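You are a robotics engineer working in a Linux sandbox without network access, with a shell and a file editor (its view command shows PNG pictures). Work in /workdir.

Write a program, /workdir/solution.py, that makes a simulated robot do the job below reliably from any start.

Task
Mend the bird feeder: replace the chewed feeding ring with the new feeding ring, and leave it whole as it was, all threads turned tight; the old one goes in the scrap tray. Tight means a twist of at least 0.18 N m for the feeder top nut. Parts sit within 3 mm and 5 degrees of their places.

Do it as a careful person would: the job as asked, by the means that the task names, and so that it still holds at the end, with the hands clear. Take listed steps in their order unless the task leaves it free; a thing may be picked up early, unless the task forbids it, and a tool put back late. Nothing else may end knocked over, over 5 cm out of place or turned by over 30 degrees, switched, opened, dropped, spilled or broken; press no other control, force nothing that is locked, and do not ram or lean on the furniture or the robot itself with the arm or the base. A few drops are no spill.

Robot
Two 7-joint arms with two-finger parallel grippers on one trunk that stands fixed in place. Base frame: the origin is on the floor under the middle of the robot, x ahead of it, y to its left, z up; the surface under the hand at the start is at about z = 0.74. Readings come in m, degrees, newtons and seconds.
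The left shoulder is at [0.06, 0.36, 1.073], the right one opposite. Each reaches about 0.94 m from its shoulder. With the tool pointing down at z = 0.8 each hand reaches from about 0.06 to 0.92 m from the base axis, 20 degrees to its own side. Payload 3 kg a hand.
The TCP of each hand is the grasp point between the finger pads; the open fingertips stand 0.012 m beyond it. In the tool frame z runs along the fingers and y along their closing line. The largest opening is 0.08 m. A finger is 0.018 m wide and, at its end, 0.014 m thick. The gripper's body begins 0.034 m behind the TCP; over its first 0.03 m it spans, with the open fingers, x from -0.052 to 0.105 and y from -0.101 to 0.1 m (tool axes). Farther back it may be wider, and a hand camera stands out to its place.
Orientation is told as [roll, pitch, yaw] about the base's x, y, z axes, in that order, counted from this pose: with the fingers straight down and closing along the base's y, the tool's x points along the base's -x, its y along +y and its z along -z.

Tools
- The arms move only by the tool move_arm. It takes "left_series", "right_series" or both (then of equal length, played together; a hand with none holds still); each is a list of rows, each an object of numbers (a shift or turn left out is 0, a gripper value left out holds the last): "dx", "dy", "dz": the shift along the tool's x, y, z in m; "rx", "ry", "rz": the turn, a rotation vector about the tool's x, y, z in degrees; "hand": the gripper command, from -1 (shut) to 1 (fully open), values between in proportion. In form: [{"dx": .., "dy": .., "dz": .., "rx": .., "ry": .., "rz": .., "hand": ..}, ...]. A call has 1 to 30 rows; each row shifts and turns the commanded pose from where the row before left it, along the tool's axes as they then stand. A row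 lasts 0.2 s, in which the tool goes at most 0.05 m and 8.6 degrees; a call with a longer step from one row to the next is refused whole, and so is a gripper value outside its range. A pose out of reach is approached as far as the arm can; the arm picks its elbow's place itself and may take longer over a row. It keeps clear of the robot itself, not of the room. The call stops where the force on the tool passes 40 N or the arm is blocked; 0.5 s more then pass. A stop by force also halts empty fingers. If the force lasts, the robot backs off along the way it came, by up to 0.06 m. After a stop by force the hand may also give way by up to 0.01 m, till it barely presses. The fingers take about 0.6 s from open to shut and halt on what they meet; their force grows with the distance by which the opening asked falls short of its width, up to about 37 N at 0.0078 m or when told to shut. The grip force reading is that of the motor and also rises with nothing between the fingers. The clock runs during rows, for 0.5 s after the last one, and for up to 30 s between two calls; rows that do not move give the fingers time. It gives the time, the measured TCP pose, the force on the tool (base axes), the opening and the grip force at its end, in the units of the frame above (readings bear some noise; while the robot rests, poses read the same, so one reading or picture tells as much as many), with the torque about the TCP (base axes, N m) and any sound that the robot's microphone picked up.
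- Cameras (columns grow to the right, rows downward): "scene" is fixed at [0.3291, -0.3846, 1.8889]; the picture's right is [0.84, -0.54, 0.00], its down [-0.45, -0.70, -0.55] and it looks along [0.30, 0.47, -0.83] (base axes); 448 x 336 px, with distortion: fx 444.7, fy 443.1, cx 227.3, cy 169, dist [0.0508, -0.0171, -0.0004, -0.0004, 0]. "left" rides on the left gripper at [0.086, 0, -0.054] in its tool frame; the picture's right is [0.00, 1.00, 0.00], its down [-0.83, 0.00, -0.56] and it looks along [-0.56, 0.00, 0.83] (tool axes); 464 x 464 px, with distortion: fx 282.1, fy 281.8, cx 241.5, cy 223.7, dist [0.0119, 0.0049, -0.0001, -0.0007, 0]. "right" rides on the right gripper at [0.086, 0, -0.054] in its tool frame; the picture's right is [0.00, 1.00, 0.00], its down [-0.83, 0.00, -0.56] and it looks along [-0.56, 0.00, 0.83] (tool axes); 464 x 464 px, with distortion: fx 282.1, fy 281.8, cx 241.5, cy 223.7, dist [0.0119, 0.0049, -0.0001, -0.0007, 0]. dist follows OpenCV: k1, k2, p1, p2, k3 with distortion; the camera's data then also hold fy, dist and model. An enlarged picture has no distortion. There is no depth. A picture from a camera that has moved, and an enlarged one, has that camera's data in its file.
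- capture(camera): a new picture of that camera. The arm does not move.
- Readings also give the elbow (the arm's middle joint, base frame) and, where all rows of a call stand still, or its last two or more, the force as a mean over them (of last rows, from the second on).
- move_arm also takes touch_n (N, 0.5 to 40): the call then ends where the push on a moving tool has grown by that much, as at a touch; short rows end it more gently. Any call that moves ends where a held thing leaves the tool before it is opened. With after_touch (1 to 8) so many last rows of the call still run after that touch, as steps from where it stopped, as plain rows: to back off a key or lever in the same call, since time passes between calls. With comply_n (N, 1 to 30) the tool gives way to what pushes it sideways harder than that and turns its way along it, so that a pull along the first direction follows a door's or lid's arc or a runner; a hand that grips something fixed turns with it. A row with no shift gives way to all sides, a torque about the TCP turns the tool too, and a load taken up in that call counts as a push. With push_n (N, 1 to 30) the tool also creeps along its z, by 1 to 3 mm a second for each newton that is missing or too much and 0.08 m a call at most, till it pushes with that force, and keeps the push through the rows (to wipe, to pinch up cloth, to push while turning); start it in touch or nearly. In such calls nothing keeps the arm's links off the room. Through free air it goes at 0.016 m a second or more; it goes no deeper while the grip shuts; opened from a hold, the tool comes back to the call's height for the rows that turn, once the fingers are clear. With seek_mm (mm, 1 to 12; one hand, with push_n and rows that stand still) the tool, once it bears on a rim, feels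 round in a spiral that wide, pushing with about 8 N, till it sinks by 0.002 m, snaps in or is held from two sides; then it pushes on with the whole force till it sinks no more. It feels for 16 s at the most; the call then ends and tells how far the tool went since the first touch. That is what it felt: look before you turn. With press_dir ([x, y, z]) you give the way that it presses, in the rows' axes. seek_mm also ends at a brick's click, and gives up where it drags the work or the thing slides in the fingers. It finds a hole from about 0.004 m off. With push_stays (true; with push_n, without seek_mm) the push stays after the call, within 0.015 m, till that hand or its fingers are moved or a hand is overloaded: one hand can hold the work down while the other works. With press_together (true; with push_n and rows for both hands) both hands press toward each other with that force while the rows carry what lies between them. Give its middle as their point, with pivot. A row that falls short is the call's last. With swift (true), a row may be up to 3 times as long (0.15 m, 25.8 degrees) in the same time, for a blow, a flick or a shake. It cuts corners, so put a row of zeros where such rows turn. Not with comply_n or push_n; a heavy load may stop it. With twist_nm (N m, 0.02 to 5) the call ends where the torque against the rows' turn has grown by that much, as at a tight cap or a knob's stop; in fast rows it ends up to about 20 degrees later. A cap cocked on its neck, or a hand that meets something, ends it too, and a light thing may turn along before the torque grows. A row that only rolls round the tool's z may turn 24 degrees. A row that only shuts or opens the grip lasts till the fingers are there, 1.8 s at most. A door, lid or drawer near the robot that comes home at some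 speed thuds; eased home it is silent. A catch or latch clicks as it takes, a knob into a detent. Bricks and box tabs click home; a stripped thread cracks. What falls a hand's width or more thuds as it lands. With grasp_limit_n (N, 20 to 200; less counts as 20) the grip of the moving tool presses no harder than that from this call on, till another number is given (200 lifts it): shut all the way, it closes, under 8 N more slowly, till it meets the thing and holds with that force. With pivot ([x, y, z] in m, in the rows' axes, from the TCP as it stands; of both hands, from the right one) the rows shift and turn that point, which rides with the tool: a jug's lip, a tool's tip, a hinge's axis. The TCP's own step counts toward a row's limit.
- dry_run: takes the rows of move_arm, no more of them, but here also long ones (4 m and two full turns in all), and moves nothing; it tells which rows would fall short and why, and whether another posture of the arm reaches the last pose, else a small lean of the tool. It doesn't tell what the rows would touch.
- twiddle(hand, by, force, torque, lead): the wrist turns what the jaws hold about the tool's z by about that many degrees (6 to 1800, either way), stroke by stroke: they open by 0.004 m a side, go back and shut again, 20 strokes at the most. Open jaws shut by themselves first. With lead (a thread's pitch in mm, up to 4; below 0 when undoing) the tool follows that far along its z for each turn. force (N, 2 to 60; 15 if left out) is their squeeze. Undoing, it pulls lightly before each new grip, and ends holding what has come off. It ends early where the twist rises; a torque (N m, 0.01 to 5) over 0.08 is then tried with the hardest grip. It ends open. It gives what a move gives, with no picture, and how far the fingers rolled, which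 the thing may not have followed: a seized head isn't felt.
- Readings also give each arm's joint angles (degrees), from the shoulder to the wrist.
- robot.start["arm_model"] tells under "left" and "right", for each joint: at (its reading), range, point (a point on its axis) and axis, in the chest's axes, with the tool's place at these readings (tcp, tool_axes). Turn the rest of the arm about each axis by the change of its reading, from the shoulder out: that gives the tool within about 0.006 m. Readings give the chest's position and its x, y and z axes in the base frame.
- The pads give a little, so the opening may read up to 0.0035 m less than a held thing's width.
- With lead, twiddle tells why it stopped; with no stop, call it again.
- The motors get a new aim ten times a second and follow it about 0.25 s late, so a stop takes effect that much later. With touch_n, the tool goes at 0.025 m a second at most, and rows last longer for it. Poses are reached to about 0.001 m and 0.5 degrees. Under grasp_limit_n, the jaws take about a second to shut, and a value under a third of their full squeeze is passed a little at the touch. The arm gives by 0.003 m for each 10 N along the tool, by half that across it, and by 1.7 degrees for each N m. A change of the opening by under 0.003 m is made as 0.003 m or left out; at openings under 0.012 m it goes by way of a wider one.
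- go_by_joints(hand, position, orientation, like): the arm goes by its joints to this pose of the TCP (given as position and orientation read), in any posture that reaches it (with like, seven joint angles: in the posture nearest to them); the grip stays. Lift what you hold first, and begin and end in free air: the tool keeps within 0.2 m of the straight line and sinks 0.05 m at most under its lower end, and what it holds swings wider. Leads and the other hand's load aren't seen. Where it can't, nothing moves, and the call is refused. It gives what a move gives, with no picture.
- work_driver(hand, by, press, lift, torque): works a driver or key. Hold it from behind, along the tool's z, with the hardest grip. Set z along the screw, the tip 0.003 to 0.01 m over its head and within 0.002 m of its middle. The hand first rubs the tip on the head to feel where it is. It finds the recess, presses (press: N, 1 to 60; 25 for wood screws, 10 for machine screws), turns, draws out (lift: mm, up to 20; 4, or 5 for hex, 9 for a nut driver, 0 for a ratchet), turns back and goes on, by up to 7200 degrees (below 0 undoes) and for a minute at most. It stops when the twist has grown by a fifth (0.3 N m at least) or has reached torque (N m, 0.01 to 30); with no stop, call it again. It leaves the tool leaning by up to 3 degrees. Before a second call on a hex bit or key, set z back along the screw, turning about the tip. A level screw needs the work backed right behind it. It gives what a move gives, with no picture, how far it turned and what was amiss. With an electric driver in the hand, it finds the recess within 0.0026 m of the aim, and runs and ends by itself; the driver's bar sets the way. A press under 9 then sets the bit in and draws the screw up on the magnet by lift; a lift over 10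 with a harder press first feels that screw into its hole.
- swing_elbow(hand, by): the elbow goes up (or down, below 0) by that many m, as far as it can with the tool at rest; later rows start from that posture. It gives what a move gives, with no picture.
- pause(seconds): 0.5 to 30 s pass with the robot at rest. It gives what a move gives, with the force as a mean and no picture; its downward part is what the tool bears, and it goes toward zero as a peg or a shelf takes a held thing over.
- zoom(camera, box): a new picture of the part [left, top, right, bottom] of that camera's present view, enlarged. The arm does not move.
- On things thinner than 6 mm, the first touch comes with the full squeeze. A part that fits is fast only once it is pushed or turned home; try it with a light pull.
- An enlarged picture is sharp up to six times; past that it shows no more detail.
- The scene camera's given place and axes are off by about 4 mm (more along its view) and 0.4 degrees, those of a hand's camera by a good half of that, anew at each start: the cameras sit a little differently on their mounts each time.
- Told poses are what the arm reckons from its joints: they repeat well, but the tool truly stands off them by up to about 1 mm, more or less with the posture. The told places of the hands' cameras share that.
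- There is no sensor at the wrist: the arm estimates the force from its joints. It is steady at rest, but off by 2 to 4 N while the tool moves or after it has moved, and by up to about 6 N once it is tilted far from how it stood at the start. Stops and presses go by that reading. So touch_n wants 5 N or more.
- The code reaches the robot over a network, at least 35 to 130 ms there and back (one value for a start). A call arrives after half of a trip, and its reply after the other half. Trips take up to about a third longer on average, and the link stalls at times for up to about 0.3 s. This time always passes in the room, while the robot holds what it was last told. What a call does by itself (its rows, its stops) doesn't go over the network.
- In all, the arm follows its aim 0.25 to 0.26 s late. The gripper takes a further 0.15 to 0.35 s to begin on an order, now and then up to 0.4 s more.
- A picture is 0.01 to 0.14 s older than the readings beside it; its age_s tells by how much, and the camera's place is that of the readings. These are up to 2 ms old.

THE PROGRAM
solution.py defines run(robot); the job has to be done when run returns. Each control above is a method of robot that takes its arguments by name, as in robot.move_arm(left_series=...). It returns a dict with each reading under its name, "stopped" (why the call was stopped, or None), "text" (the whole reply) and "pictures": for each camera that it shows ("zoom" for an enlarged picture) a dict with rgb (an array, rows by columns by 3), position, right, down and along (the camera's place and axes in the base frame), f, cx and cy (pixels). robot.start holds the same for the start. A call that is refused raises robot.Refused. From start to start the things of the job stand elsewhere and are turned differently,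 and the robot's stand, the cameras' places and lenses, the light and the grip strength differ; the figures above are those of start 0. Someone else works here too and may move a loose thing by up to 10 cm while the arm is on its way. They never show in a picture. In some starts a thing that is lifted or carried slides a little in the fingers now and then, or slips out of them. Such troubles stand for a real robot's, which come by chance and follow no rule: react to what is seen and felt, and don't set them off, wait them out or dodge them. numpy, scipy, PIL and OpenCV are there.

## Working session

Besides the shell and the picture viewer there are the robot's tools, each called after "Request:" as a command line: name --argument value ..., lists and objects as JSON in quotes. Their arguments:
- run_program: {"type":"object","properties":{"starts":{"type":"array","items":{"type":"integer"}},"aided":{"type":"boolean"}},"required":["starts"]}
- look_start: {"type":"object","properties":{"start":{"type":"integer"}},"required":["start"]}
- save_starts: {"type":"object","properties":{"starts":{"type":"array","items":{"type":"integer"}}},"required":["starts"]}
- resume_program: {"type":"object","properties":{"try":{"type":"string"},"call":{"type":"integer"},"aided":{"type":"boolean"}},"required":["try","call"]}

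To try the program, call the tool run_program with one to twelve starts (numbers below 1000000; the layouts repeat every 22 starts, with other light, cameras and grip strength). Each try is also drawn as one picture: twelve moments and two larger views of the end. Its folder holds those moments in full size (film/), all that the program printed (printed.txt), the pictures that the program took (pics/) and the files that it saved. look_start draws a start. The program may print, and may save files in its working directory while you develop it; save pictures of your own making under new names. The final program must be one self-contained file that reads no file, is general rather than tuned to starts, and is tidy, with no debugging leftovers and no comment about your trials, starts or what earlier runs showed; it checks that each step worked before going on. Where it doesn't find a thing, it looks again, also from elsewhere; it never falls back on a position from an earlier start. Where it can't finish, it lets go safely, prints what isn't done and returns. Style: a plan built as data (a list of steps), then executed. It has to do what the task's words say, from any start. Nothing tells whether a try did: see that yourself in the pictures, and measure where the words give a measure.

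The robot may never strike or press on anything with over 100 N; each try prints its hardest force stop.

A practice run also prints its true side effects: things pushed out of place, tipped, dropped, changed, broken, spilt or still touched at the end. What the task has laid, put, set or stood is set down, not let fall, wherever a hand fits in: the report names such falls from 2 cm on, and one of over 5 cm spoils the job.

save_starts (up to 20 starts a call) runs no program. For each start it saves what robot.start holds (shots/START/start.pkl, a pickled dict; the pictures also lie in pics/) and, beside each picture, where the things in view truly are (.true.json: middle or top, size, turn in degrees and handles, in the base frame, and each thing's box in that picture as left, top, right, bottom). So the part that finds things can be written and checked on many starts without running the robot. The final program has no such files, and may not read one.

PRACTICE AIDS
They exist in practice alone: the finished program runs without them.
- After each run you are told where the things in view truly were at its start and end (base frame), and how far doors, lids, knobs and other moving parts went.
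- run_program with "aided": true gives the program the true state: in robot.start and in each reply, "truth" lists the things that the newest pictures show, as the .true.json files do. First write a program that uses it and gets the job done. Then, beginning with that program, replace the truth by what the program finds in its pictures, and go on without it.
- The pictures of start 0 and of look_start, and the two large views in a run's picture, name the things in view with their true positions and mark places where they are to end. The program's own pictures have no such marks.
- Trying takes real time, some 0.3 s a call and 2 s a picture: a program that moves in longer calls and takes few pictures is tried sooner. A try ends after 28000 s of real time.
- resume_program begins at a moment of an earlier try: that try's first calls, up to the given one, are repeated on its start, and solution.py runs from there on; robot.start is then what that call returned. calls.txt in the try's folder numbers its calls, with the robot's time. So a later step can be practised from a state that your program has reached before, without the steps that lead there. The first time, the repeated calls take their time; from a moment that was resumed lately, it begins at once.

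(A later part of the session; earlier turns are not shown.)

```bash
cd /workdir/dev; cat src/50_bench.py
```

```text
# ---------------------------------------------------------------- the bench: what is where

LOOKOUTS = [(0.42, 0.42), (0.62, 0.40), (0.60, 0.14), (0.42, 0.16)]
REST = (0.36, 0.46)
# From where a part is seen all round: yaws to choose from, tilt, height over the part's middle.
SIDES = [((-100, -130, -70), 0, 0.135), ((-10, -35, 15), 0, 0.095), ((75, 50, 95), 0, 0.095),
         ((110, 90, 70), 50, 0.125)]
# How far a guess may be off, as `fit` takes it.
STANDING, FALLEN = (0.01, 0.003, 1.5, 10), (0.01, 0.005, 8, 8)
CLOSE_UP, IN_HAND = (0.003, 0.002, 1.0, 3), (0.003, 0.003, 2.5, 1)
LOOKALIKE = {'dish': 'tray', 'tray': 'dish', 'old ring': 'new ring', 'new ring': 'old ring'}

Approach = namedtuple('Approach', 'merit hand grip stance')
Ground = namedtuple('Ground', 'floor rim')


class Bench:
    """Finds the things, keeps track of them, and plans where hands and parts have room."""

    def __init__(self, robot):
        self.robot = robot
        self.mishaps = (Trouble, robot.Refused, ValueError)   # the last: a picture with nothing to measure in it
        self.hands = [Hand(robot, 'left'), Hand(robot, 'right')]
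        self.level, self.table, self.overviews = 0.74, None, []
        self.stack = ['dish', 'rod', 'old ring', 'tube', 'collar', 'roof', 'nut']
        self.at = {}
        self.ports = {'old ring': [], 'new ring': []}   # which way they faced, each time the ring was seen on the dish
        self.ring_by_dish = False   # then the new ring may be caught on the rim, and move with the feeder

    # -- what is known

    def things(self, without=()):
        poses = {**self.at, **{hand.part: hand.load for hand in self.hands if hand.part}}
        return [(SHAPES[name], pose) for name, pose in poses.items() if name not in without]

    def seat(self, name):
        dish = self.at['dish']
        return Pose(dish.out(UP * SEAT[name]), dish.R)

    def middle(self, name, pose=None):
        return (pose or self.at[name]).out(UP * SHAPES[name].height / 2)

    def off_axis(self, point):
        """How far a point is from the feeder's axis."""
        return np.linalg.norm(self.at['dish'].into(point)[:2])

    def ground(self, name, point):
        """The heights of what a loose part at a point lies on (dish, tray or table), and of the rim over that."""
        for vessel, floor in (('dish', SEAT['rod']), ('tray', Tray.floor)):
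            if name in GRIPS and vessel in self.at and np.linalg.norm((point - self.at[vessel].p)[:2]) < 0.06:
                return Ground(self.level + floor, SHAPES[vessel].height - floor)
        return Ground(self.level, 0.0)

    def members(self, name):
        return list(self.stack) if name == 'dish' else [name]

    def group(self, name):
        if name != 'dish':
            return [(SHAPES[name], 0.0)]
        shown = [n for n in self.stack if n in ('dish', 'rod') or n in self.stack[-2:]]
        return [(SHAPES[n], self.at['dish'].into(self.at[n].p)[2] if n in self.at else SEAT[n]) for n in shown]

    def note(self, name, pose):
        """Record where a thing was seen; the dish takes its stack along. Gives how far it is from the record."""
        if pose.lean < 0.8:
            pose = Pose(pose.p, spin(UP * np.arctan2(pose.R[1, 0], pose.R[0, 0])))
        old = self.at.get(name)
        if name == 'dish':
            for n in self.stack[1:]:
                self.at[n] = pose.carry(old.inverse().carry(self.at[n]) if old else upright(0, 0, SEAT[n]))
        self.at[name] = pose
        return np.linalg.norm(pose.p - old.p) if old else np.inf

    # -- looking

    def lookout(self, hand, x, y, rise=0.0):
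        self.travel(hand, plain(x, y * hand.side, self.level + 0.32 + rise))
        return hand.look()

    def scene(self):
        return View(self.robot.capture(camera='scene')['pictures']['scene'])

    def guesses(self, name, points, lean=180):
        """The poses, up to a lean, that a thing may have on the table under one of the points."""
        rests = [rest for rest in SHAPES[name].rests() if rest.lean <= lean + 1]
        return [rest.shifted([*point[:2], self.ground(name, point).floor]) for point in points for rest in rests]

    def spot_in(self, view, name, lean=180):
        """Look for a thing anywhere on the table. Gives (how clearly it shows, its pose), or None."""
        shape, group, others = SHAPES[name], self.group(name), self.things(self.members(name))
        spots, known = self.table.spots(2), self.things([*self.members(name), 'dish', 'tray'])
        if name in self.at:
            spots = likely_spots(view, shape, spots[self.table.distance(spots) > 0], known) + [self.middle(name)]
        else:
            spots = likely_spots(view, shape, spots, [])
        poses = [locate(view, group, self.guesses(name, spots, 0 if shape.clear else lean), others, 0.05, STANDING)]
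        if shape.clear:   # on its side it is easily matched by the grain of the wood, so only the best spots count
            poses += [locate(view, group, self.guesses(name, [spot]), others, 0.02, STANDING) for spot in spots[:2]]
        if name in GRIPS and name in self.at:
            poses.append(locate(view, group, [self.seat(name)], others, 0.006, STANDING))
        poses = [pose for pose in poses if pose and not self.mistaken(name, pose)]
        return max(((agreement(view, group, pose, others)[0], pose) for pose in poses), key=first, default=None)

    def mistaken(self, name, pose):
        """Whether a sighting lies on another thing that could pass for this one."""
        loose = [other for other in GRIPS if other != name and other not in self.stack]
        return any(np.linalg.norm((self.middle(name, pose) - self.middle(other))[:2]) < 1.2 * SHAPES[other].radius
                   for other in (loose if SHAPES[name].clear else [LOOKALIKE.get(name)]) if other in self.at)

    def support(self, name, pose, sightings):
        """How clearly the sightings, taken together, show a thing at that place."""
        apart = [np.linalg.norm(self.middle(name, other) - self.middle(name, pose)) for _, other in sightings]
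        return sum((clarity - 0.2) * max(0, 1 - (d / 0.03) ** 2) for (clarity, _), d in zip(sightings, apart))

    def look_round(self):
        """Add the views from all the lookouts to the overviews; each round looks from higher up."""
        rise = 0.004 * len(self.overviews)
        for hand in self.hands:
            hand.go(hand.stance.shifted(UP * max(0, self.level + 0.3 - hand.pose.p[2])))
        for hand in self.hands[::-1]:
            self.clear_for(hand)
            views = [self.lookout(hand, x, y, rise) for x, y in LOOKOUTS]
            hand.balance = wood_balance(views, self.level)
            for view in views:
                view.balance = hand.balance
            self.overviews += views
        self.rest(self.hands[0])

    def survey(self):
        """Find the feeder, the new ring and the tray, and map the table."""
        self.look_round()
        self.table, self.at, views = Table(self.level, self.overviews, []), {}, [*self.overviews, self.scene()]
        for name in ('dish', 'new ring', 'tray'):
            for lean in (0, 180):
                sightings = [s for s in (self.spot_in(view, name, lean) for view in views) if s]
                if any(self.support(name, pose, sightings) > 0.7 for _, pose in sightings):
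                    break
            else:
                if not sightings or len(views) < 20:   # a faint sighting counts only after more rounds
                    raise Trouble(f'the {name} does not show clearly')
            self.note(name, max(sightings, key=lambda s: self.support(name, s[1], sightings))[1])
            NOTE('found', self, name, len(sightings), round(self.support(name, self.at[name], sightings), 2))
        self.table, self.overviews = Table(self.level, self.overviews, self.things()), []
        self.ring_by_dish = self.hemmed_in('new ring')
        NOTE('map', self)
        self.hands.sort(key=lambda h: -h.side * (self.at['dish'].p[1] + self.at['new ring'].p[1]))

    def search(self, hand, name):
        """Find a thing that is not where it was. Clear sightings are followed up at once, faint ones at the end."""
        last, faint = self.at[name], []
        for view in self.views_for(hand, self.middle(name)):
            sighting = self.spot_in(view, name)
            NOTE('sighted', self, name, sighting)
            if sighting:
                clarity, pose = sighting
                faint.append((clarity - max(0, np.linalg.norm((pose.p - last.p)[:2]) - 0.15), pose))
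                if self.support(name, pose, faint) > 0.4 and self.confirm(hand, name, faint.pop()[1]):
                    return
        if not any(self.confirm(hand, name, pose) for _, pose in sorted(faint, key=first, reverse=True)[:3]):
            raise Trouble(f'the {name} is nowhere to be seen')

    def confirm(self, hand, name, pose):
        """Go and see whether a thing is at a pose, and if so, record it."""
        last = self.at[name]
        self.note(name, pose)
        if name in GRIPS:
            found = any(self.examine(h, name) for h in self.hands if not h.part)
        else:
            for stance in self.viewpoints(hand, pose.p, 0.26)[:1]:
                self.clear_for(hand)
                self.travel(hand, stance)
            found = self.close_up(hand, name, 0.02) is not None
        if not found:
            self.note(name, last)
        return found

    def views_for(self, hand, point):
        """Ever more views: from here, from over the point, from the lookouts, and from the scene camera."""
        yield hand.look()
        for stance in self.viewpoints(hand, point, 0.26)[::4][:2]:
            self.clear_for(hand)
            self.travel(hand, stance)
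            yield hand.look()
        for other in sorted(self.hands, key=lambda h: -h.side * point[1]):
            if not other.part:
                for x, y in sorted(LOOKOUTS, key=lambda s: np.hypot(point[0] - s[0], point[1] - s[1] * other.side)):
                    self.clear_for(other)
                    yield self.lookout(other, x, y)
            self.rest(other)
        yield self.scene()

    def viewpoints(self, hand, point, height):
        """Stances at a height over the table from which the camera looks down on a point, the handiest first."""
        tilt = hand.grip.tilt if hand.part else 0
        yaws = sorted(self.yaws(hand, tilt)[::2], key=lambda yaw: abs(yaw - hand.aim.yaw))
        stances = [plain(*point[:2], self.level + height, yaw, tilt) for yaw in yaws]
        stances = [s.shifted(s.pose.R[:, 0] * [-0.03, -0.03, 0]) for s in stances]
        return [s for s in stances if self.can_stand(hand, s)]

    def close_up(self, hand, name, radius=0.008):
        """Measure a thing where it is thought to be. Gives how far off it was, or None if it is not there."""
        guess, group = self.at[name], self.group(name)
        view = hand.look(np.vstack([pose.out(shape.skin(0.01)) for shape, pose in placed(group, guess)]))
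        pose = locate(view, group, [guess], self.things(self.members(name)), radius, CLOSE_UP)
        NOTE('seen', self, name, pose)
        if not pose:
            return None
        moved = self.note(name, pose)
        if name in self.ports and name in self.stack:
            self.ports[name].append(port_bearing(view, pose.p, self.things()))
            NOTE('ports', name, self.ports[name])
        return moved

    def inspect(self, hand):
        """Measure how the part sits in the fingers. Gives its pose."""
        name, seen = hand.part, []
        group, others = self.group(name), self.things([name])
        view = hand.look(np.vstack([hand.load.out(SHAPES[name].skin(0.01)) - UP * sag for sag in (0, 0.005)]))
        for sags, tilts in (((-0.002, 0, 0.002, 0.005), (0,)), (np.arange(-0.006, 0.02, 0.003), range(-24, 25, 8))):
            guesses = [hand.pose.carry(Pose(np.zeros(3), spin([0, np.radians(tilt), 0]))).carry(hand.grip.held)
                       .shifted(-UP * sag) for sag in sags for tilt in tilts]
            pose = locate(view, group, guesses, others, 0.004, IN_HAND)
            NOTE('held', self, hand, pose)
            if pose:   # a part that seems to have slid far has to show the more clearly
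                seen.append((agreement(view, group, pose, others)[0] - 0.08 * len(seen), pose))
                if seen[0][0] > 0.5:
                    break
        if not seen:
            raise Trouble(f'the {name} does not show between the fingers')
        hand.grip = hand.grip._replace(held=hand.pose.inverse().carry(max(seen, key=first)[1]))
        return hand.load

    def views_round(self, hand, name):
        """Close views of a part from several sides; none if the hand cannot get to enough of them."""
        middle, stances = self.middle(name), []
        inward = unit((hand.arm.points[0] - middle) * [1, 1, 0])
        for yaws, tilt, height in SIDES:
            choice = [plain(*middle + UP * (height + rise) + inward * back, yaw * hand.side, tilt)
                      for back, rise, yaw in itertools.product((0, 0.05, 0.1), (0, 0.06), yaws)]
            choice = (s.shifted(s.pose.axis * [-0.08, -0.08, 0]) for s in choice)
            stances += itertools.islice((s for s in choice if self.can_stand(hand, s)), 1)
        if len(stances) < 3:
            return []
        self.clear_for(hand)
        views = []
        for stance in stances:
            with contextlib.suppress(OutOfReach):
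                self.travel(hand, stance)
            views.append(hand.look(middle + around(SHAPES[name].size + 0.02, 0.0, CIRCLE)))
        return views

    def examine(self, hand, name):
        """Measure a part from several sides. False if it is not there.

        The first time, this also tells how the hand's camera really sits on its mount.
        """
        shape, group, others = SHAPES[name], self.group(name), self.things([name])
        mounted, on_rod = name in self.stack, self.off_axis(self.middle(name)) < 0.02
        if on_rod and not mounted:
            self.at[name] = self.seat(name)
        views, slack = self.views_round(hand, name), STANDING if mounted else FALLEN
        guesses = [self.at[name].shifted(UP * lift) for lift in (-0.008, -0.004, 0, 0.004, 0.008)]
        guesses += [] if on_rod else self.guesses(name, [self.middle(name)])
        seen = [p for p in (locate(view, group, guesses, others, 0.025, slack) for view in views) if p]
        if len(seen) < 2:
            return False
        middle, results = np.median([self.middle(name, p) for p in seen], axis=0), []
        leans = [p.R for p in seen] + [p.R * [1, -1, -1] for p in seen if max(shape.leans) > 150 and not on_rod]
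        for k, R in enumerate(leans):
            if any(angle(R[:, 2], other[:, 2]) < 10 for other in leans[:k]):
                continue
            pose, trial = Pose(middle - R[:, 2] * shape.height / 2, R), [copy.copy(view) for view in views]
            for reach in np.minimum((0.01, 0.005, 0.002), shape.radius / 3):
                pose, error = fit(trial, group, pose, others, slack, reach, not hand.mount_error)
            clarities = np.sort([agreement(view, group, pose, others)[0] for view in trial])
            afloat = 0 if on_rod else abs(pose.out(shape.corners())[:, 2].min() - self.ground(name, middle).floor)
            results.append((clarities.mean() - 20 * max(0, afloat - 0.002), clarities, pose, error))
        _, clarities, pose, error = max(results, key=first)
        NOTE('examined', self, name, hand, results, pose, error, views)
        if clarities[-3] < 0.4:
            return False
        hand.mount_error = error
        if mounted:
            self.note('dish', pose.carry(self.at[name].inverse()).carry(self.at['dish']))
        else:
            self.note(name, pose)
            self.stack += [name] * bool(on_rod)
        return True

    def measure_feeder(self):
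        if not self.examine(self.hands[0], 'roof'):
            self.search(self.hands[0], 'dish')
            raise Trouble('the feeder is not where it was')
        dish = self.at['dish']
        self.level = self.table.level = dish.p[2] - SHAPES['dish'].resting(dish.lean).p[2]

    # -- room to move

    def gap(self, points, without=()):
        """How near points come to the known things. Hands come and go from above, so the room under one is taken."""
        return min([0.06] + [shape.distance(pose.into(np.maximum(points, [-9, -9, pose.p[2]]))).min()
                             for shape, pose in self.things(without)
                             if np.linalg.norm(points[:, :2] - pose.p[:2], axis=1).min() < shape.radius + 0.1])

    def hemmed_in(self, name):
        return bool(self.gap(self.middle(name)[None], [name]) < 0.04)

    def clearance(self, points, without=()):
        return min(self.gap(points, without), self.table.distance(points).min())

    def rest(self, hand):
        yaw, tilt = (110 * hand.side, hand.grip.tilt) if hand.part and hand.grip.tilt > 45 else (0, 0)
        stance = plain(REST[0], REST[1] * hand.side, self.level + 0.33, yaw, tilt)
        try:
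            if np.linalg.norm(hand.pose.p - stance.pose.p) > 0.03:
                self.travel(hand, stance)
        except OutOfReach:
            if not hand.wound or hand.pose.p[2] < self.level + 0.2:
                raise
        if hand.wound:
            hand.unwind(stance)

    def clear_for(self, hand):
        """Draw the other hand back, and this one too if its arm has to unwind."""
        for other in self.hands:
            if other is not hand or other.wound:
                self.rest(other)

    def travel(self, hand, goal):
        """Go to a stance, over the known things on the way and round the unknown ones."""
        points = hand.points()
        for detour in (0, 0.04, 0.08, 0.12):
            route = [hand.aim, *[hand.aim.toward(goal, 0.5).shifted([-detour, 0, 0])] * (detour > 0), goal]
            poses = [a.toward(b, k / 14).pose for a, b in zip(route, route[1:]) for k in range(15)]
            room = [self.table.distance(pose.out(points)).min() if self.table else 1 for pose in poses]
            if min(room) > min(0.025, room[0], room[-1]) - 0.006:
                break
        way = np.vstack([pose.out(np.vstack([points, WRIST])) - UP * pose.p[2] for pose in poses])
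        height = max(min(hand.aim.pose.p[2], goal.pose.p[2]), self.level + 0.02 - way[:, 2].min())
        while height < self.level + 0.3 and self.gap(way + UP * height, [hand.part]) < 0.025:
            height += 0.01
        route = [s.shifted(UP * max(0, height - s.pose.p[2])) for s in route] + [goal]
        hand.go(*(b for a, b in zip([hand.aim, *route], route) if np.abs(hand.row(a, b)).max() > 1e-6),
                step=0.035 if hand.part else 0.045)

    def yaws(self, hand, tilt):
        return np.arange(80, 150, 10) * hand.side if tilt > 45 else np.arange(-180, 100, 15)

    def in_reach(self, hand, stance, above):
        """Whether the arm gets to a stance with room for its wrist, and to a height above it."""
        reach = hand.arm.reach(stance)
        return bool(reach and reach[0] > 8 and reach[1][:, 2].min() > self.level + 0.015
                    and self.clearance(reach[1], [hand.part]) > 0.005 and hand.arm.reach(stance.shifted(UP * above)))

    def can_stand(self, hand, stance):
        """Whether the hand, with what it holds, can stand there in the free."""
        return (self.clearance(stance.pose.out(hand.points()), [hand.part]) > 0.015
                and self.in_reach(hand, stance, max(0.02, self.level + 0.26 - stance.pose.p[2])))

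    def approach(self, hands, grip, pose, without, room, holding=False, also=None):
        """The best way for one of the hands to have a part at a pose in that grip (and pass a test), or None."""
        ways = self.approaches(hands, grip, pose, without, room, holding)
        return next((way for way in ways if not also or also(way.stance.yaw)), None)

    def approaches(self, hands, grip, pose, without, room, holding=False):
        """All the ways to have a part at a pose in that grip, the best first."""
        points, options = hand_points(grip.width + 0.014 if holding else 0.08), []
        for rank, hand in enumerate(hands):
            for yaw in self.yaws(hand, grip.tilt):
                misfit = np.linalg.norm(grip.misfit(pose, yaw))
                if misfit > 35:
                    continue
                stance = grip.stance(pose, yaw)
                gap = min(self.clearance(s.pose.out(points), without) for s in (stance, stance.standoff))
                # A part that stays on its side is laid askew, so that it can be taken again from either end.
                liked = 110 * hand.side if grip.tilt > 45 else 45 if hand.part and hand.load.lean > 70 else 0
                if gap >= room and (holding or stance.pose.out(points)[:, 2].min() > self.level - 0.0005):
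                    merit = min(gap, 0.03) - 0.0001 * abs(yaw - liked) - 0.0005 * misfit - 0.02 * rank
                    options.append(Approach(merit, hand, grip, stance))
        for option in sorted(options, key=lambda o: -o.merit):
            above = max(0.1, self.level + 0.24 - option.stance.pose.p[2])
            if self.in_reach(option.hand, option.stance, above):
                yield option

    def lanes(self, name):
        """The room that hand and wrist will need to hold the rings and the tube from the side, as points."""
        hand, lanes = self.hands[0], [np.array([[0, 0, 9.0]])]
        needs = [('new ring', self.seat('new ring'), self.stack)] * ('new ring' not in self.stack)
        needs += [(n, self.at[n], [n]) for n in ('new ring', 'tube') if n != name and n not in self.stack]
        for part, pose, without in needs:
            way = self.approach([hand], GRIPS[part], pose, [*without, name], 0.003)
            if way:
                lanes += [s.pose.out(hand_points(0.08)) for s in (way.stance, way.stance.standoff)]
                lanes.append(hand.arm.reach(way.stance)[1])
        return np.vstack(lanes)

    def parking(self, hand, near, takers, avoid=()):
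        """A free spot near a point for the hand's part, where one of the takers (hand, grip) can have it later."""
        name = hand.part
        shape, lanes, spots = SHAPES[name], self.lanes(name), self.table.spots(4)
        short, grip = landing(name, hand.grip)
        room = self.table.room(spots)
        for thing, pose in self.things([name]):
            room = np.minimum(room, np.linalg.norm((spots - pose.p)[:, :2], axis=1) - thing.radius)
        for spot in avoid:
            room = np.minimum(room, np.linalg.norm(spots - spot, axis=1) - 0.03)
        room -= shape.radius if short < 45 else shape.size + 0.01
        cost = np.linalg.norm((spots - near)[:, :2], axis=1) - 2 * np.minimum(room, 0.06)
        if 90 in shape.leans:   # it would roll if it fell, so it is kept well away from the table's edge
            cost -= 2 * np.minimum(self.table.room(spots), 0.22)
        demands = [(0.025, lanes), (0.012, lanes), (0.012, lanes[:1])]
        for (margin, keep_clear), (taker, next_grip) in itertools.product(demands, takers):
            for spot in spots[room > margin][np.argsort(cost[room > margin])]:
                pose = upright(*spot)
                if (hand.arm.may_reach(spot) and taker.arm.may_reach(spot)
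                        and shape.distance(pose.into(keep_clear)).min() > margin
                        and self.approach([hand], grip, pose, [name], margin, holding=True)
                        and self.approach([taker], next_grip, pose, [name], margin)):
                    return pose
        raise Trouble(f'there is no free spot for the {name}')
```

```bash
cd /workdir/dev; sed -n 1,330p src/60_job.py
```

```text
# ---------------------------------------------------------------- the work

PITCH, THREAD = 0.00125, 0.007   # the nut's rise in a turn, and from its seat to where it comes free
TWIST = 0.35                     # N m; well over the 0.18 asked for, as the wrist's reading is rough
PRESS = 15                       # N; holds the feeder down on the table against that twist
# Where to try next, from the spot that was measured, when a part does not go in.
SEEK = [np.zeros(3)] * 2 + list(around(0.0012, 0.0, np.arange(5) * 0.8 * np.pi))


class Job(Bench):
    """The steps of the job. Each one starts from whatever state the bench is in, so it can be tried again."""

    # -- taking and putting down

    def holder(self, name):
        return next((hand for hand in self.hands if hand.part == name), None)

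    def way_to(self, name, hands, grips):
        """The first of the grips in which one of the hands can take the part, or None."""
        without = self.stack if name in self.stack else [name]
        ways = (self.approach(hands, grip, self.at[name], without, 0.003) for grip in grips)
        return next(filter(None, ways), None)

    def any_way_to(self, name):
        """A way to take a loose part in any grip; as a last resort, one that passes close by an unknown thing."""
        grips = any_grips(name, self.at[name].lean, self.ground(name, self.middle(name)).rim)
        for trim in (0.0, 0.01, 0.02):
            with self.table.trimmed(trim):
                way = self.way_to(name, self.hands, grips)
            if way:
                return way
        return None

    def come_to(self, name, way):
        """Bring an open hand round a part. False if the part was not where it was thought to be."""
        hand, mounted = way.hand, name in self.stack
        self.clear_for(hand)
        if hand.opening < 0.078:
            hand.open()
        if not hand.mount_error and not self.examine(hand, name):
            self.search(hand, name)
            return False
        if mounted and not self.check_feeder(hand, way.stance.standoff):
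            return False
        self.travel(hand, way.grip.stance(self.at[name], way.stance.yaw).standoff)
        moved = self.close_up(hand, name)
        if moved is None:
            self.search(hand, 'dish' if mounted else name)
        if moved is None or moved > 0.012:
            return False
        stance = way.grip.stance(self.at[name], way.stance.yaw)
        hand.go(stance.toward(hand.aim, 0.5), step=0.015)
        touched = hand.go(hand.corrected(stance), step=0.005, touch_n=9)
        if touched and np.linalg.norm(hand.pose.p - stance.pose.p) > 0.003:
            hand.go(stance.standoff, step=0.015)
            return False
        return True

    def check_feeder(self, hand, stance):
        """Look at the feeder from over a stance. False if it had been moved."""
        self.travel(hand, stance.shifted(UP * max(0, self.level + 0.23 - stance.pose.p[2])))
        moved = self.close_up(hand, 'dish', 0.015)
        if moved is None:
            self.search(hand, 'dish')
        return moved is not None and moved < 0.015

    def pick_up(self, name, hand, grips):
        """Pick a part up, from the table or off the rod: in one of the grips, else in any. Gives the hand with it."""
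        for _ in range(24 if self.on_rim(name) else 6):
            if self.holder(name):
                return self.holder(name)
            if name in self.stack:
                self.make_way(name, self.at[name])
            way = self.way_to(name, [hand], grips)
            if not way and name not in self.stack:
                way = self.any_way_to(name)
            NOTE('way', self, name, way)
            if not way:
                self.fetch_from_under_roof(name)
            elif self.come_to(name, way):
                way.hand.shut(name, way.grip)
                if not self.lift(way.hand):
                    self.let_go(way.hand, self.at[name])
                    self.check_feeder(way.hand, way.hand.aim)
                    if not self.on_rim(name):
                        raise Trouble(f'the {name} does not come away')
        raise Trouble(f'the hand did not get to the {name}')

    def fetch_from_under_roof(self, name):
        """Move a loose part that no hand can get at, with the roof out of the way meanwhile."""
        if name in self.stack or self.stack[-1] != 'roof' or self.off_axis(self.middle(name)) > 0.15:
            raise Trouble(f'no hand can get at the {name}')
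        self.park('roof')
        self.park(name)
        self.mount('roof')

    def take(self, name, hand, grip):
        """Get a part into that hand and grip, by way of other grips and spots if it has fallen or is hemmed in."""
        for _ in range(5):
            holder = self.pick_up(name, hand, [grip])
            if holder is hand and hand.grip.like(grip):
                return
            self.put_aside(holder, holder.pose.p, (hand, grip))
        raise Trouble(f'the {name} cannot be held as it has to be')

    def make_way(self, name, pose):
        """Move a loose part that keeps the hand from holding a part at a pose on the feeder."""
        def free(*without):
            return self.approach(self.hands[:1], GRIPS[name], pose, [*self.stack, name, *without], 0.003)

        if not free() and not any(hand.part for hand in self.hands):
            for other in GRIPS:
                if other not in self.stack and free(other):
                    return self.park(other)

    def lift(self, hand):
        """Raise the part just gripped until it is free. False, with the part back down, if it holds on."""
        name, start = hand.part, hand.aim
        mounted = name in self.stack
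        axis = self.at['dish'].axis if mounted else UP
        if self.on_rim(name):
            free = self.ease_off_rim(hand)
        else:
            free = not hand.go(start.shifted(axis * 0.012), step=0.003, touch_n=6 if name == 'nut' and mounted else 12)
        if not free:
            hand.go(start, step=0.003, touch_n=14)
            return False
        if mounted:
            self.stack.remove(name)
            hand.go(start.shifted(axis * (SEAT['tip'] + 0.018 - SEAT[name])), step=0.012)
        self.inspect(hand)
        return True

    def on_rim(self, name):
        """Whether a loose part leans on the rim of the dish, where it may be caught."""
        beyond = self.off_axis(self.middle(name)) - SHAPES['dish'].radius
        return 8 < self.at[name].lean < 50 and abs(beyond) < SHAPES[name].radius

    def ease_off_rim(self, hand):
        """Draw the part up. True if it was free; if it takes the dish along, the dish's weight is left to work on it.

        The part creeps in the fingers meanwhile, so it then needs a new grip in any case.
        """
        slack, start, axis, free = hand.force[2], hand.aim, hand.load.axis, True
        for rise in (0.008, 0.013, 0.018):
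            hand.go(start.shifted(axis * rise), step=0.003)
            for _ in range(4):
                NOTE('pull', self, hand, rise, slack)
                if hand.force[2] > slack - 5:
                    break
                free = False
                hand.wait(5)
        return free

    def lower(self, hand, stance, axis, force):
        """Lower the tool along an axis toward a stance until its part touches. Gives how far short it stays."""
        def over():
            return (hand.pose.p - stance.pose.p) @ axis

        if over() < 0.012 or not hand.go(hand.corrected(stance.shifted(axis * 0.008)), step=0.005, touch_n=force + 2):
            hand.go(hand.aim.shifted(axis * (-over() - 0.009)), step=0.002, touch_n=force)
        NOTE('lowered', self, hand, over())
        return over()

    def let_go(self, hand, pose):
        """Open the fingers, draw back, and see whether the part has stayed at a pose."""
        name = hand.part
        self.note(name, pose)
        hand.open(hand.grip.width + 0.014)
        hand.go(hand.aim.standoff, step=0.015)
        hand.open()
        if self.close_up(hand, name) is None:
            if name in self.stack:
                self.stack.remove(name)
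            self.search(hand, name)

    def set_down(self, hand, spot, without=(), also=None):
        """Carry the part to a spot on the table or in the tray and release it. False if something is in the way."""
        name = hand.part
        way = self.approach([hand], landing(name, hand.grip)[1], spot, [name, *without], 0.002, True, also)
        if not way:
            return False
        self.travel(hand, way.stance.shifted(UP * 0.03))
        with contextlib.suppress(Trouble):
            self.inspect(hand)
        if self.lower(hand, landing(name, hand.grip)[1].stance(spot, way.stance.yaw), UP, 6) > 0.009:
            hand.go(hand.aim.shifted(UP * 0.04), step=0.015)
            return False
        self.let_go(hand, upright(*hand.load.p[:2], spot.p[2]) if hand.load.lean < 30 else hand.load)
        return True

    def put_aside(self, hand, near, *takers):
        """Put the hand's part on a free spot of the table."""
        tried = []
        for _ in range(3):
            spot = self.parking(hand, near, takers, tried)
            NOTE('spot', self, hand.part, spot)
            if self.set_down(hand, spot):
                return
            tried.append(spot.p)
        raise Trouble(f'the {hand.part} could not be set down')

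    def park(self, name):
        """Put a part aside, to be mounted later."""
        hand, grip = self.hands[0], GRIPS[name]
        self.put_aside(self.pick_up(name, hand, [grip]), self.at['dish'].p - [0.08, 0, 0], (hand, grip))

    # -- the rings

    def ready_new_ring(self):
        """Stand the new ring where it can be held from the side and leaves room at the feeder, if it is not there."""
        name, hand = 'new ring', self.hands[0]
        if not self.holder(name) and (self.ring_by_dish or self.hemmed_in(name)) and not self.examine(hand, name):
            self.search(hand, name)
        needs = (self.at[name], [name]), (self.seat(name), self.stack)
        free = all(self.approach([hand], GRIPS[name], pose, without, 0.01) for pose, without in needs)
        if self.holder(name) or self.at[name].lean > 8 or not free:
            holder = self.pick_up(name, hand, [RING_FROM_ABOVE])
            self.put_aside(holder, self.at['dish'].p + [0, 0.15 * hand.side, 0], (hand, GRIPS[name]))

    def tray_hand(self):
        return min(self.hands, key=lambda h: np.linalg.norm(self.at['tray'].p - h.arm.points[0]))

    def take_old_ring_off(self):
        """Stand the old ring on the table, if possible within reach of the hand nearest to the tray."""
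        holder = self.pick_up('old ring', self.hands[0], [GRIPS['old ring']])
        takers = [(hand, RING_FROM_ABOVE) for hand in (self.tray_hand(), holder)]
        self.put_aside(holder, (self.at['dish'].p + self.at['tray'].p) / 2, *takers)

    def in_tray(self):
        place = self.at['tray'].into(self.middle('old ring'))
        return bool(np.all(np.abs(place[:2]) < Tray.half[:2] - 0.02) and place[2] < Tray.floor + 0.032)

    def across_tray(self, yaw):
        """Whether fingers at that yaw would open along the tray's long side."""
        return abs(tool_axes(yaw)[:, 1] @ self.at['tray'].R[:, 0]) > 0.8

    def scrap_old_ring(self):
        hand = self.tray_hand()
        self.take('old ring', hand, RING_FROM_ABOVE)
        for stance in self.viewpoints(hand, self.at['tray'].p, 0.14)[:1]:
            self.travel(hand, stance)
        if self.close_up(hand, 'tray', 0.015) is None:
            self.search(hand, 'tray')
        floor = upright(*self.at['tray'].p[:2], self.level + Tray.floor)
        if not self.set_down(hand, floor, ['tray'], self.across_tray) or not self.in_tray():
            raise Trouble('the old ring is not in the tray')

    # -- building up

    def rod_view(self, hand, yaw):
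        """The stance from which the camera sees the rod's tip past, or through, the part."""
        stance = hand.grip.stance(self.seat('tip').shifted(UP * 0.025), yaw)
        return stance.shifted(-stance.pose.R[:, 0] * (0.08 if hand.grip.tilt < 45 else 0))

    def yaw_to_mount(self, hand):
        way = self.approach([hand], hand.grip, self.seat(hand.part), [*self.stack, hand.part], 0.002, True,
                            lambda yaw: self.can_stand(hand, self.rod_view(hand, yaw)))
        if not way:
            raise Trouble(f'the hand has no room to put the {hand.part} on')
        return way.stance.yaw

    def aim_at_rod(self, hand, yaw):
        """Hold the part over the feeder and measure the rod's tip. Gives the pose that the part is to take."""
        name = hand.part
        for _ in range(4):
            tip = self.seat('tip')
            self.travel(hand, self.rod_view(hand, yaw))
            self.inspect(hand)
            view = hand.look(tip.out(around(0.035 if hand.grip.tilt < 45 else 0.025, 0.0, CIRCLE)))
            others = self.things(['rod'])
            rough = locate(view, [(SHAPES['tip'], 0.0)], [tip], others, 0.012, (0.002, 0.0005, 0.01, 1))
            NOTE('seen', self, 'tip', rough)
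            if rough:
                self.note('dish', self.at['dish'].shifted((rough.p - tip.p) * [1, 1, 0]))
                goal = self.seat(name)
                if name == 'tube':
                    ring = locate(view, self.group('new ring'), [self.seat('new ring')], self.things(['new ring']),
                                  0.002, (0.001, 0.0005, 0.01, 1))
                    NOTE('seen', self, 'new ring', ring)
                    if ring:
                        goal = goal.shifted((ring.p - self.seat('new ring').p) * [1, 1, 0])
                return goal
            self.search(hand, 'dish')
        raise Trouble('the rod does not show')

    def thread_on(self, hand, height=0.0):
        """Put the part over the rod and down to that height over its seat."""
        name, yaw = hand.part, self.yaw_to_mount(hand)
        for attempt, offset in enumerate(SEEK):
            if attempt % 3 != 2 and (attempt < 2 or self.over_rod(hand)):
                goal = self.aim_at_rod(hand, yaw)
            aim = goal.shifted(offset + goal.axis * height)
            catch = {'tube': 0.008, 'new ring': 0.008}.get(name, SEAT['tip'] + 0.002 - SEAT[name] - height)
            ready = hand.grip.stance(aim.shifted(aim.axis * (catch + 0.005)), yaw)
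            if self.over_rod(hand):
                hand.go(ready.shifted(aim.axis * ((hand.pose.p - ready.pose.p) @ aim.axis)), step=0.02)
                if hand.go(hand.corrected(ready.shifted(aim.axis * 0.006)), step=0.005, touch_n=9):
                    hand.go(hand.aim.shifted(UP * 0.01), step=0.005)
            hand.settle(ready, 0.0004)
            over = self.slide_down(hand, aim)
            if over > 0.0028 and abs(over - catch) < 0.004:
                hand.feel_in(-aim.axis)
                over = aim.into(self.inspect(hand).p)[2]
                NOTE('felt', over)
                if 0.0028 < over < catch - 0.004:
                    over = self.slide_down(hand, aim)
                if over < 0.0028:   # the feeder may have been dragged along
                    self.note('dish', self.at['dish'].shifted((hand.load.p - goal.p) * [1, 1, 0]))
            if over < 0.0028:
                return
            hand.go(hand.aim.shifted(aim.axis * max(0.006, catch + 0.005 - over)), step=0.005)
            if attempt % 3 == 0:
                hand.go(hand.grip.stance(self.seat('tip').shifted(UP * 0.025), yaw), step=0.012)
        raise Trouble(f'the {name} does not go onto the rod')

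    def slide_down(self, hand, goal):
        """Lower the part toward a pose until it touches. Gives how far over that pose it stays."""
        over = self.lower(hand, hand.grip.stance(goal, hand.aim.yaw), goal.axis, 7)
        return over if abs(over) < 0.0015 else goal.into(self.inspect(hand).p)[2]

    def over_rod(self, hand):
        return self.seat('tip').into(hand.load.p)[2] > 0.004

    def check_seated(self, name):
        place = self.seat(name).into(self.at[name].p)
        askew = angle(self.at[name].axis, self.at['dish'].axis)
        NOTE('seated', self, name, place, askew)
        if np.linalg.norm(place[:2]) > 0.003 + 0.01 * SEAT[name] or not -0.004 < place[2] < 0.0025 or askew > 3:
            raise Trouble(f'the {name} does not sit in its place')
```

```bash
cd /workdir/dev; sed -n 330,600p src/60_job.py
```

```text
            raise Trouble(f'the {name} does not sit in its place')

    def mount(self, name):
        """Put a part in its place on the feeder."""
        hand = self.hands[0]
        self.make_way(name, self.seat(name))
        self.take(name, hand, GRIPS[name])
        self.thread_on(hand)
        self.stack.append(name)
        self.let_go(hand, hand.load)
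        self.check_seated(name)

    def ports_off(self):
        """By how many degrees the new ring has to turn to face as the old one did at first."""
        old, new = self.ports['old ring'], self.ports['new ring']
        return (old[0] - new[-1] + 45) % 90 - 45 if old and new else 0

    def put_new_ring_on(self):
        """Mount the new ring and turn it on its seat, a stroke at a time, to face as the old one did."""
        name, hand, grip = 'new ring', self.hands[0], GRIPS['new ring']
        self.mount(name)
        for _ in range(8):
            ways = {round(w.stance.yaw, -1): w for w in self.approaches([hand], grip, self.at[name], self.stack, 0.005)}
            yaws = longest_run(np.sort(self.yaws(hand, grip.tilt)), lambda yaw: yaw in ways)
            NOTE('turn ring', yaws, self.ports_off())
            if abs(self.ports_off()) <= 2 or len(yaws) < 2:
                break
            start = min(yaws, key=lambda yaw: abs(yaw + self.ports_off() / 2 - np.mean(yaws)))
            if self.come_to(name, ways[start]):
                hand.shut(name, grip)
                seat, end = hand.load, np.clip(start + self.ports_off(), yaws[0], yaws[-1])
                hand.go(*(grip.stance(seat.shifted(UP * 0.002), yaw) for yaw in (start, end)), turn=4, touch_n=12)
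                self.lower(hand, grip.stance(seat, end), seat.axis, 7)
                self.let_go(hand, hand.load)
        self.check_seated(name)
        if abs(self.ports_off()) > 4:
            print(f'The ports of the new ring stay turned by {abs(self.ports_off())} degrees.')

    # -- the nut

    def stroke_range(self, hand):
        """The longest run of yaws through which the hand can turn the nut."""
        def free(yaw):
            stance = GRIPS['nut'].stance(self.seat('nut'), yaw)
            reach, room = hand.arm.reach(stance), self.clearance(stance.pose.out(points), [*self.stack, 'nut'])
            return bool(reach and reach[0] > 8 and room > 0.005)

        points = hand_points(0.04)
        yaws = longest_run(range(-240, 150, 10), free)
        if len(yaws) < 8:
            raise Trouble('the hand has no room to turn the nut')
        return yaws[0], yaws[-1]

    def come_to_nut(self):
        for _ in range(5):
            way = self.way_to('nut', self.hands[:1], [GRIPS['nut']])
            if way and self.come_to('nut', way):
                return
        raise Trouble('the hand did not get to the nut')

    def nut_gap(self, hand):
        """Measure, with the fingers open round it, how far the nut stands over the roof."""
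        nut = self.at['nut']
        view = hand.look(nut.out(np.vstack([around(0.034, z, CIRCLE) for z in (-0.02, 0.02)])))
        for name, radius, lifts in (('roof', 0.008, [0]), ('nut', 0.005, np.arange(-0.003, 0.0031, 0.001))):
            guesses = [self.at[name].shifted(UP * lift) for lift in lifts]
            pose = locate(view, self.group(name), guesses, self.things([name]), radius, (0.002, 0.002, 0.5, 1))
            NOTE('seen', self, name, pose)
            if not pose:
                raise Trouble('the nut is not between the fingers')
            if name == 'roof':
                self.note('dish', self.at['dish'].shifted(pose.p - self.at['roof'].p))
            self.at[name] = Pose(pose.p, self.at['dish'].R)
        gap = self.at['roof'].into(self.at['nut'].p)[2] - (SEAT['nut'] - SEAT['roof'])
        NOTE('gap', self, gap)
        return gap

    def new_grip(self, hand, yaw, measure):
        """Let go of the nut, turn back to a yaw and grip it again. Gives its gap if that is to be measured."""
        hand.open(0.042)
        hand.roll_to(yaw)
        gap = self.nut_gap(hand) if measure else None
        hand.settle(GRIPS['nut'].stance(self.at['nut'], yaw), 0.0007)
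        hand.shut('nut', GRIPS['nut'])
        return gap

    def turn_nut(self, hand, yaw, **options):
        start = hand.aim.yaw
        stopped = hand.roll_to(yaw, (yaw - start) / 360 * PITCH, **options)
        self.at['nut'] = self.at['nut'].shifted(self.at['dish'].axis * (hand.stance.yaw - start) / 360 * PITCH)
        return stopped

    def unscrew(self):
        hand = self.hands[0]
        if 'nut' not in self.stack:
            return
        self.come_to_nut()
        low, high = self.stroke_range(hand)
        for stroke in range(int(2 * THREAD / PITCH * 360 / (high - low))):
            gap = self.new_grip(hand, low, stroke % 3 == 0)
            if gap is not None and gap < 0.0012:
                self.turn_nut(hand, low + 40, turn=8, push_n=PRESS)
                self.turn_nut(hand, high, push_n=4)
            else:
                self.turn_nut(hand, high)
            if self.seat('nut').into(self.at['nut'].p)[2] > THREAD + 0.0003 and self.lift(hand):
                return
        raise Trouble('the nut does not come off')

    def screw_on(self):
        hand = self.hands[0]
        low, high = self.stroke_range(hand)
        if 'roof' not in self.stack:
            self.mount('roof')
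        if 'nut' in self.stack:
            self.come_to_nut()
        else:
            self.take('nut', hand, GRIPS['nut'])
            self.thread_on(hand, THREAD)
            self.stack.append('nut')
            self.at['nut'] = hand.load
            self.turn_nut(hand, low, turn=12, push_n=5)
        idle = []
        for stroke in range(int(2 * THREAD / PITCH * 360 / (high - low))):
            guess = self.seat('nut').into(self.at['nut'].p)[2]
            gap = self.new_grip(hand, high, stroke % 2 == 0 or guess < 0.003)
            free_run = ((guess if gap is None else gap) - 0.0011) / PITCH * 360
            if free_run > 20:
                self.turn_nut(hand, max(low, high - free_run), push_n=6)
                idle.append(hand.torque[2])
            if self.tighten(hand, low, np.median(idle) if idle else 0.15):
                hand.open(0.042)
                gap = self.nut_gap(hand)
                hand.go(hand.aim.shifted(UP * 0.07), step=0.015)
                if gap > 0.0012:
                    raise Trouble('the nut binds before it is down')
                return
        raise Trouble('the nut does not get tight')

    def tighten(self, hand, low, idle):
        """Turn on slowly, pressing the feeder down so that it stays put. True once the nut is tight.

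        idle is the twist that the wrist reads while the nut runs free.
        """
        twists = []
        while hand.aim.yaw > low + 10:
            if twists:
                stopped = self.turn_nut(hand, hand.aim.yaw - 4, turn=3, push_n=PRESS)
            else:
                stopped = self.turn_nut(hand, max(low, hand.aim.yaw - 100), turn=5, push_n=PRESS, twist_nm=0.25)
            twists.append(0.25 if stopped else hand.torque[2] - idle)
            NOTE('twists', np.round(twists, 2), round(idle, 2))
            if min(twists[-2:]) > TWIST and len(twists) > 1 or len(twists) > 10 and np.median(twists) > 0.75 * TWIST:
                self.turn_nut(hand, hand.aim.yaw - 4, turn=3, push_n=PRESS)
                return True
            if max(twists[-3:]) < 0.22:
                twists = []
        return False

    # -- the end

    def check_whole(self):
        """See that the feeder stands whole, and draw the hands back."""
        hand = self.hands[0]
        self.clear_for(hand)
        if not self.check_feeder(hand, plain(*(self.at['dish'].p + [-0.08, 0, 0.25]))):
            raise Trouble('the feeder is not where it was')
        for name in ('roof', 'nut'):
            if self.close_up(hand, name, 0.005) is None:
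                raise Trouble(f'the {name} does not show on the feeder')
            self.check_seated(name)
        for hand in self.hands:
            self.rest(hand)

    def empty(self, hand):
        """Leave a hand open and drawn back, with what it carried on the table."""
        if hand.part and hand.part not in self.stack:
            grip = GRIPS[hand.part]
            self.put_aside(hand, hand.pose.p, (self.hands[0], grip), (hand, grip))
        elif hand.opening < 0.078:
            hand.open()
            hand.go(hand.aim.standoff, step=0.015)

    def recover(self):
        """Get back to a state from which a step can start over."""
        for hand in self.hands:
            if hand.wound and hand.pose.p[2] > self.level + 0.2:
                self.rest(hand)
            self.empty(hand)
            if hand.lost and hand.lost[0] not in self.stack:
                name, pose = hand.lost
                self.at[name] = upright(*pose.p[:2], self.level)
                self.search(hand, name)
            hand.lost = None

    def put_straight_down(self, hand):
        if hand.part and hand.part not in self.stack:
            hand.go(hand.aim.shifted(UP * (self.level - hand.pose.p[2])), step=0.005, touch_n=6)
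            hand.part = None

    def give_up(self):
        """Put down whatever is held, and draw the hands back."""
        for hand, action in itertools.product(self.hands, (self.empty, self.put_straight_down, self.empty, self.rest)):
            with contextlib.suppress(*self.mishaps):
                action(hand)


PLAN = [
    ('find the things', Job.survey),
    ('check the camera on the feeder', Job.measure_feeder),
    ('unscrew the nut', Job.unscrew),
    ('put the nut aside', Job.park, 'nut'),
    ('take the roof off', Job.park, 'roof'),
    ('take the collar off', Job.park, 'collar'),
    ('get the new ring ready', Job.ready_new_ring),
    ('take the tube off', Job.park, 'tube'),
    ('take the chewed ring off', Job.take_old_ring_off),
    ('put the new ring on', Job.put_new_ring_on),
    ('put the tube on', Job.mount, 'tube'),
    ('put the collar on', Job.mount, 'collar'),
    ('put the roof on', Job.mount, 'roof'),
    ('screw the nut on tight', Job.screw_on),
    ('put the chewed ring in the scrap tray', Job.scrap_old_ring),
    ('check the feeder', Job.check_whole),
]
TRIES = 8


def perform(job, step, arguments):
    """Do a step, starting it over after trouble. Gives the last trouble, or None if it worked."""
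    trouble = None
    for _ in range(TRIES):
        try:
            if trouble:
                job.recover()
            step(job, *arguments)
            return None
        except job.mishaps as error:
            trouble = error
            print(f'Trouble: {trouble}.')
    return trouble


def run(robot):
    job = Job(robot)
    for index, (title, step, *arguments) in enumerate(PLAN):
        NOTE('step', job, title)
        if perform(job, step, arguments):
            job.give_up()
            print('Not done: ' + '; '.join(title for title, *_ in PLAN[index:]) + '.')
            return
    print('The feeder is mended and the chewed ring is in the scrap tray.')
```

```bash
cd /workdir/dev; cat t20.py; echo -----; cat t31.py; echo -----; cat t32.py; echo ----; cat vis.py; ls ../runs | tail -30
```

```text
"""survey on saved pictures, all starts"""
import re
from vis import *
seen=pickle.load(open('surveys.pkl','rb'))
def truth_of(n):
    T={}
    for f in glob.glob(f'/workdir/shots/{n%22}/pics/*.true.json'):
        j=json.load(open(f)); 
        for t in (j if isinstance(j,list) else j.get('things',j)): T[t['name']]=t
    return T
class B(Bench):
    def __init__(s): s.level=0.74; s.table=None; s.hands=[]; s.at={}; s.stack=['dish', 'rod', 'old ring', 'tube', 'collar', 'roof', 'nut']
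k,m=map(int,sys.argv[1:3]); maps={}
for n,(d,fs) in ([(n,seen[n]) for n in map(int,sys.argv[3:])] or sorted(seen.items(),reverse=True)[k::m]):
    T=truth_of(n); views=[View(loadpic(f[:-5])) for f in fs]; bal=[]
    for vs in (views[:4],views[4:8]):
        g=wood_balance(vs,0.74); bal.append(np.round(g,2))
        for v in vs: v.balance=g
    b=B(); b.table=Table(0.74,views[:8],[]); out=[str(n)]
    for name,tn in (('dish','bird feeder dish'),('new ring','new feeding ring'),('tray','scrap tray')):
        c=np.array(T[tn]['centre'])
        for lean in (0,180):
            S=[s for s in (b.spot_in(v,name,lean) for v in views) if s]
            if any(b.support(name,p,S)>0.7 for _,p in S): break
        if not S: out.append(name+' NONE'); continue
        p=max(S,key=lambda s:b.support(name,s[1],S))[1]; b.note(name,p)
        false=[round(b.support(name,s[1],S),2) for s in S if np.linalg.norm((s[1].p-c)[:2])>0.025]
        out.append(f'{name} {np.linalg.norm((p.p-c)[:2]*1000):.0f} {b.support(name,p,S):.2f} f {max(false+[0])}')
    t=Table(0.74,views[:8],b.things()); im=np.zeros((*t.CELLS,3),np.uint8); im[t.to_edge>0]=(200,160,90); im[t.to_unknown==0]=(255,0,0)
    for s,p in b.things(): cv2.circle(im,tuple(int(v[0]) for v in t.cell(p.p[None])[::-1]),int(s.radius/t.CELL),(255,255,255))
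    maps[n]=np.ascontiguousarray(im[::-1,::-1])
    print(' | '.join(out),*bal,flush=True)
    pickle.dump(maps,open(f'maps{k}.pkl','wb'))
-----
import re,collections
from vis import *
rows={(r[0],r[1]):r for r in pickle.load(open('casts2.pkl','rb'))}
D=pickle.load(open('casts.pkl','rb'))
STACK={'take the tube off':['old ring','tube'],'take the chewed ring off':['old ring'],'take the collar off':['tube','collar'],'take the roof off':['collar','roof'],'unscrew the nut':['roof','nut']}
ALL=['dish','rod','old ring','tube','collar','roof','nut']
out=[]
def add(n,side,key,v,model,others):
    for shape,place in model:
        if shape.colour=='any': continue
        skin=place.out(shape.skin(shape.radius/3)); sh=v.unhidden(skin,model+others)
        if sh.mean()<=0.15 and len(model)>1: continue
        px=v.pixels(skin[sh]); px=px[v.framed(px)]
        if len(px)>=6: out.append((n,side,key,shape.colour,sample(cv2.GaussianBlur(v.rgb,(0,0),1.0),px)))
for n,(d,L,R) in sorted(D.items()):
    run=d[:-5]
    if not os.path.exists(run+'/log.txt') or int(run.split('/')[-1][:3])<49: continue
    calls=[int(l.split()[0]) for l in open(run+'/calls.txt') if l.split()[-1] in('zoom','capture')]
    files=[f[:-5] for f in sorted(glob.glob(d+'/*.json')) if not os.path.basename(f).startswith('000')]
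    if len(calls)!=len(files): print('skip',run,len(calls),len(files)); continue
    pic=dict(zip(calls,files)); step=''; side='L'; done=set()
    for l in open(run+'/log.txt'):
        m=re.search(r'STEP (.*) cpu',l)
        if m: step=m.group(1)
        m=re.search(r' way .* (left|right) tilt',l)
        if m: side=m.group(1)[0].upper()
        if m is None and 'STEP' in l: side='L'
        m=re.match(r'\[(\d+) .*seen ([a-z ]+) \[(.*?)\] lean (\S+)',l)
        if not m or float(m.group(4))>3 or int(m.group(1)) not in pic: continue
        name=m.group(2); pose=upright(*map(float,m.group(3).split()))
        if (step,name) in done or name in('tip','tube') or name=='dish' and step not in STACK: continue
        done.add((step,name)); v=View(loadpic(pic[int(m.group(1))]))
        if name=='tray':
            pose=Pose(pose.p,spin(UP*np.radians(float(l.split('yaw')[1].split()[0]))) if 'yaw' in l else np.eye(3))
        if name=='dish': add(n,side,'dish@'+step,v,placed([(SHAPES[k],SEAT[k]) for k in ['dish','rod']+STACK[step]],pose),[])
        else: add(n,side,name+'@'+step,v,[(SHAPES[name],pose)],[])
d='/workdir/runs/060_start159/pics/'
for f in ['220_zoom','354_zoom']: add(159,'L','dish@take the tube off',View(loadpic(d+f)),placed([(SHAPES[n],SEAT[n]) for n in ('dish','rod','old ring','tube')],upright(0.588,0.271,0.741)),[])
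pickle.dump(out,open('cols.pkl','wb')); print(len(out))
-----
import collections
from vis import *
rows={(r[0],r[1]):r for r in pickle.load(open('casts2.pkl','rb'))}
out=pickle.load(open('cols.pkl','rb'))
def share(px,colour,g):
    (h0,h1),(s0,s1),(v0,v1)=COLOURS[colour]
    h,s,v=cv2.cvtColor(np.float32(px*g/255)[None],cv2.COLOR_RGB2HSV)[0].T
    return (((h - h0) % 360 <= h1 - h0) & (s >= s0) & (s <= s1) & (v >= v0) & (v <= v1)).mean()
def to(ref,c): g=np.array(ref)/c; return g/g[1]
S={'raw':lambda r:1.0,'wood':lambda r:to([1,.842,.663],r[3]),'finger':lambda r:to([.97,1,1.074],r[2]),'both':lambda r:np.sqrt(to([1,.842,.663],r[3])*to([.97,1,1.074],r[2])),'cooler':lambda r:to([1,.87,.70],r[3])}
R=collections.defaultdict(lambda:collections.defaultdict(list))
for n,side,key,colour,px in out:
    for k,f in S.items(): R[colour,key][k].append((share(px,colour,f(rows[n,side])),n))
for key in sorted(R):
    if len(R[key]['raw'])>15: print('%-11s %-42s'%key,len(R[key]['raw']),*['| %s %.2f(%d) %.2f %.2f'%(k,*min(v),*np.percentile([x[0] for x in v],[5,50])) for k,v in R[key].items()])
----
import glob,json,os,sys,pickle,time
from PIL import Image
for f in sorted(glob.glob('/workdir/dev/src/[1-6]*.py')): exec(compile(open(f).read(),f,'exec'))
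np.set_printoptions(precision=4,suppress=True,linewidth=200)
def loadpic(base):
    p=json.load(open(base+'.json')); p['rgb']=np.array(Image.open(base+'.png').convert('RGB')); return p
def overlay(view,model,others=[],k=2,col=(0,255,255)):
    im=cv2.resize(view.rgb.astype(np.uint8),None,fx=k,fy=k,interpolation=cv2.INTER_CUBIC)
    pts,n=view.outline(model,others)
    for u in view.pixels(pts): cv2.circle(im,tuple(np.round(((u+0.5)*k-0.5)*4).astype(int).tolist()),4,col,-1,cv2.LINE_AA,2)
    return im
def sheet(ims,out,cols=3):
    h=max(i.shape[0] for i in ims);w=max(i.shape[1] for i in ims)
    W=np.zeros((h*((len(ims)+cols-1)//cols),w*cols,3),np.uint8)
    for k,i in enumerate(ims): W[h*(k//cols):h*(k//cols)+i.shape[0],w*(k%cols):w*(k%cols)+i.shape[1]]=i
    Image.fromarray(W).save(out)
def toolpose(d,h): return Pose(np.array(d[h+'_position']),Rotation.from_euler('xyz',d[h+'_orientation'],degrees=True).as_matrix()@FINGERS_DOWN)
def NOTE(*a): pass
057_start137
057_start138
057_start139
057_start140
057_start141
058_start142
058_start143
058_start144
058_start145
058_start146
058_start147
058_start148
058_start149
058_start150
058_start151
058_start152
058_start153
059_start146
060_start154
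060_start155
060_start156
060_start157
060_start158
060_start159
060_start160
060_start161
060_start162
060_start163
060_start164
060_start165
```

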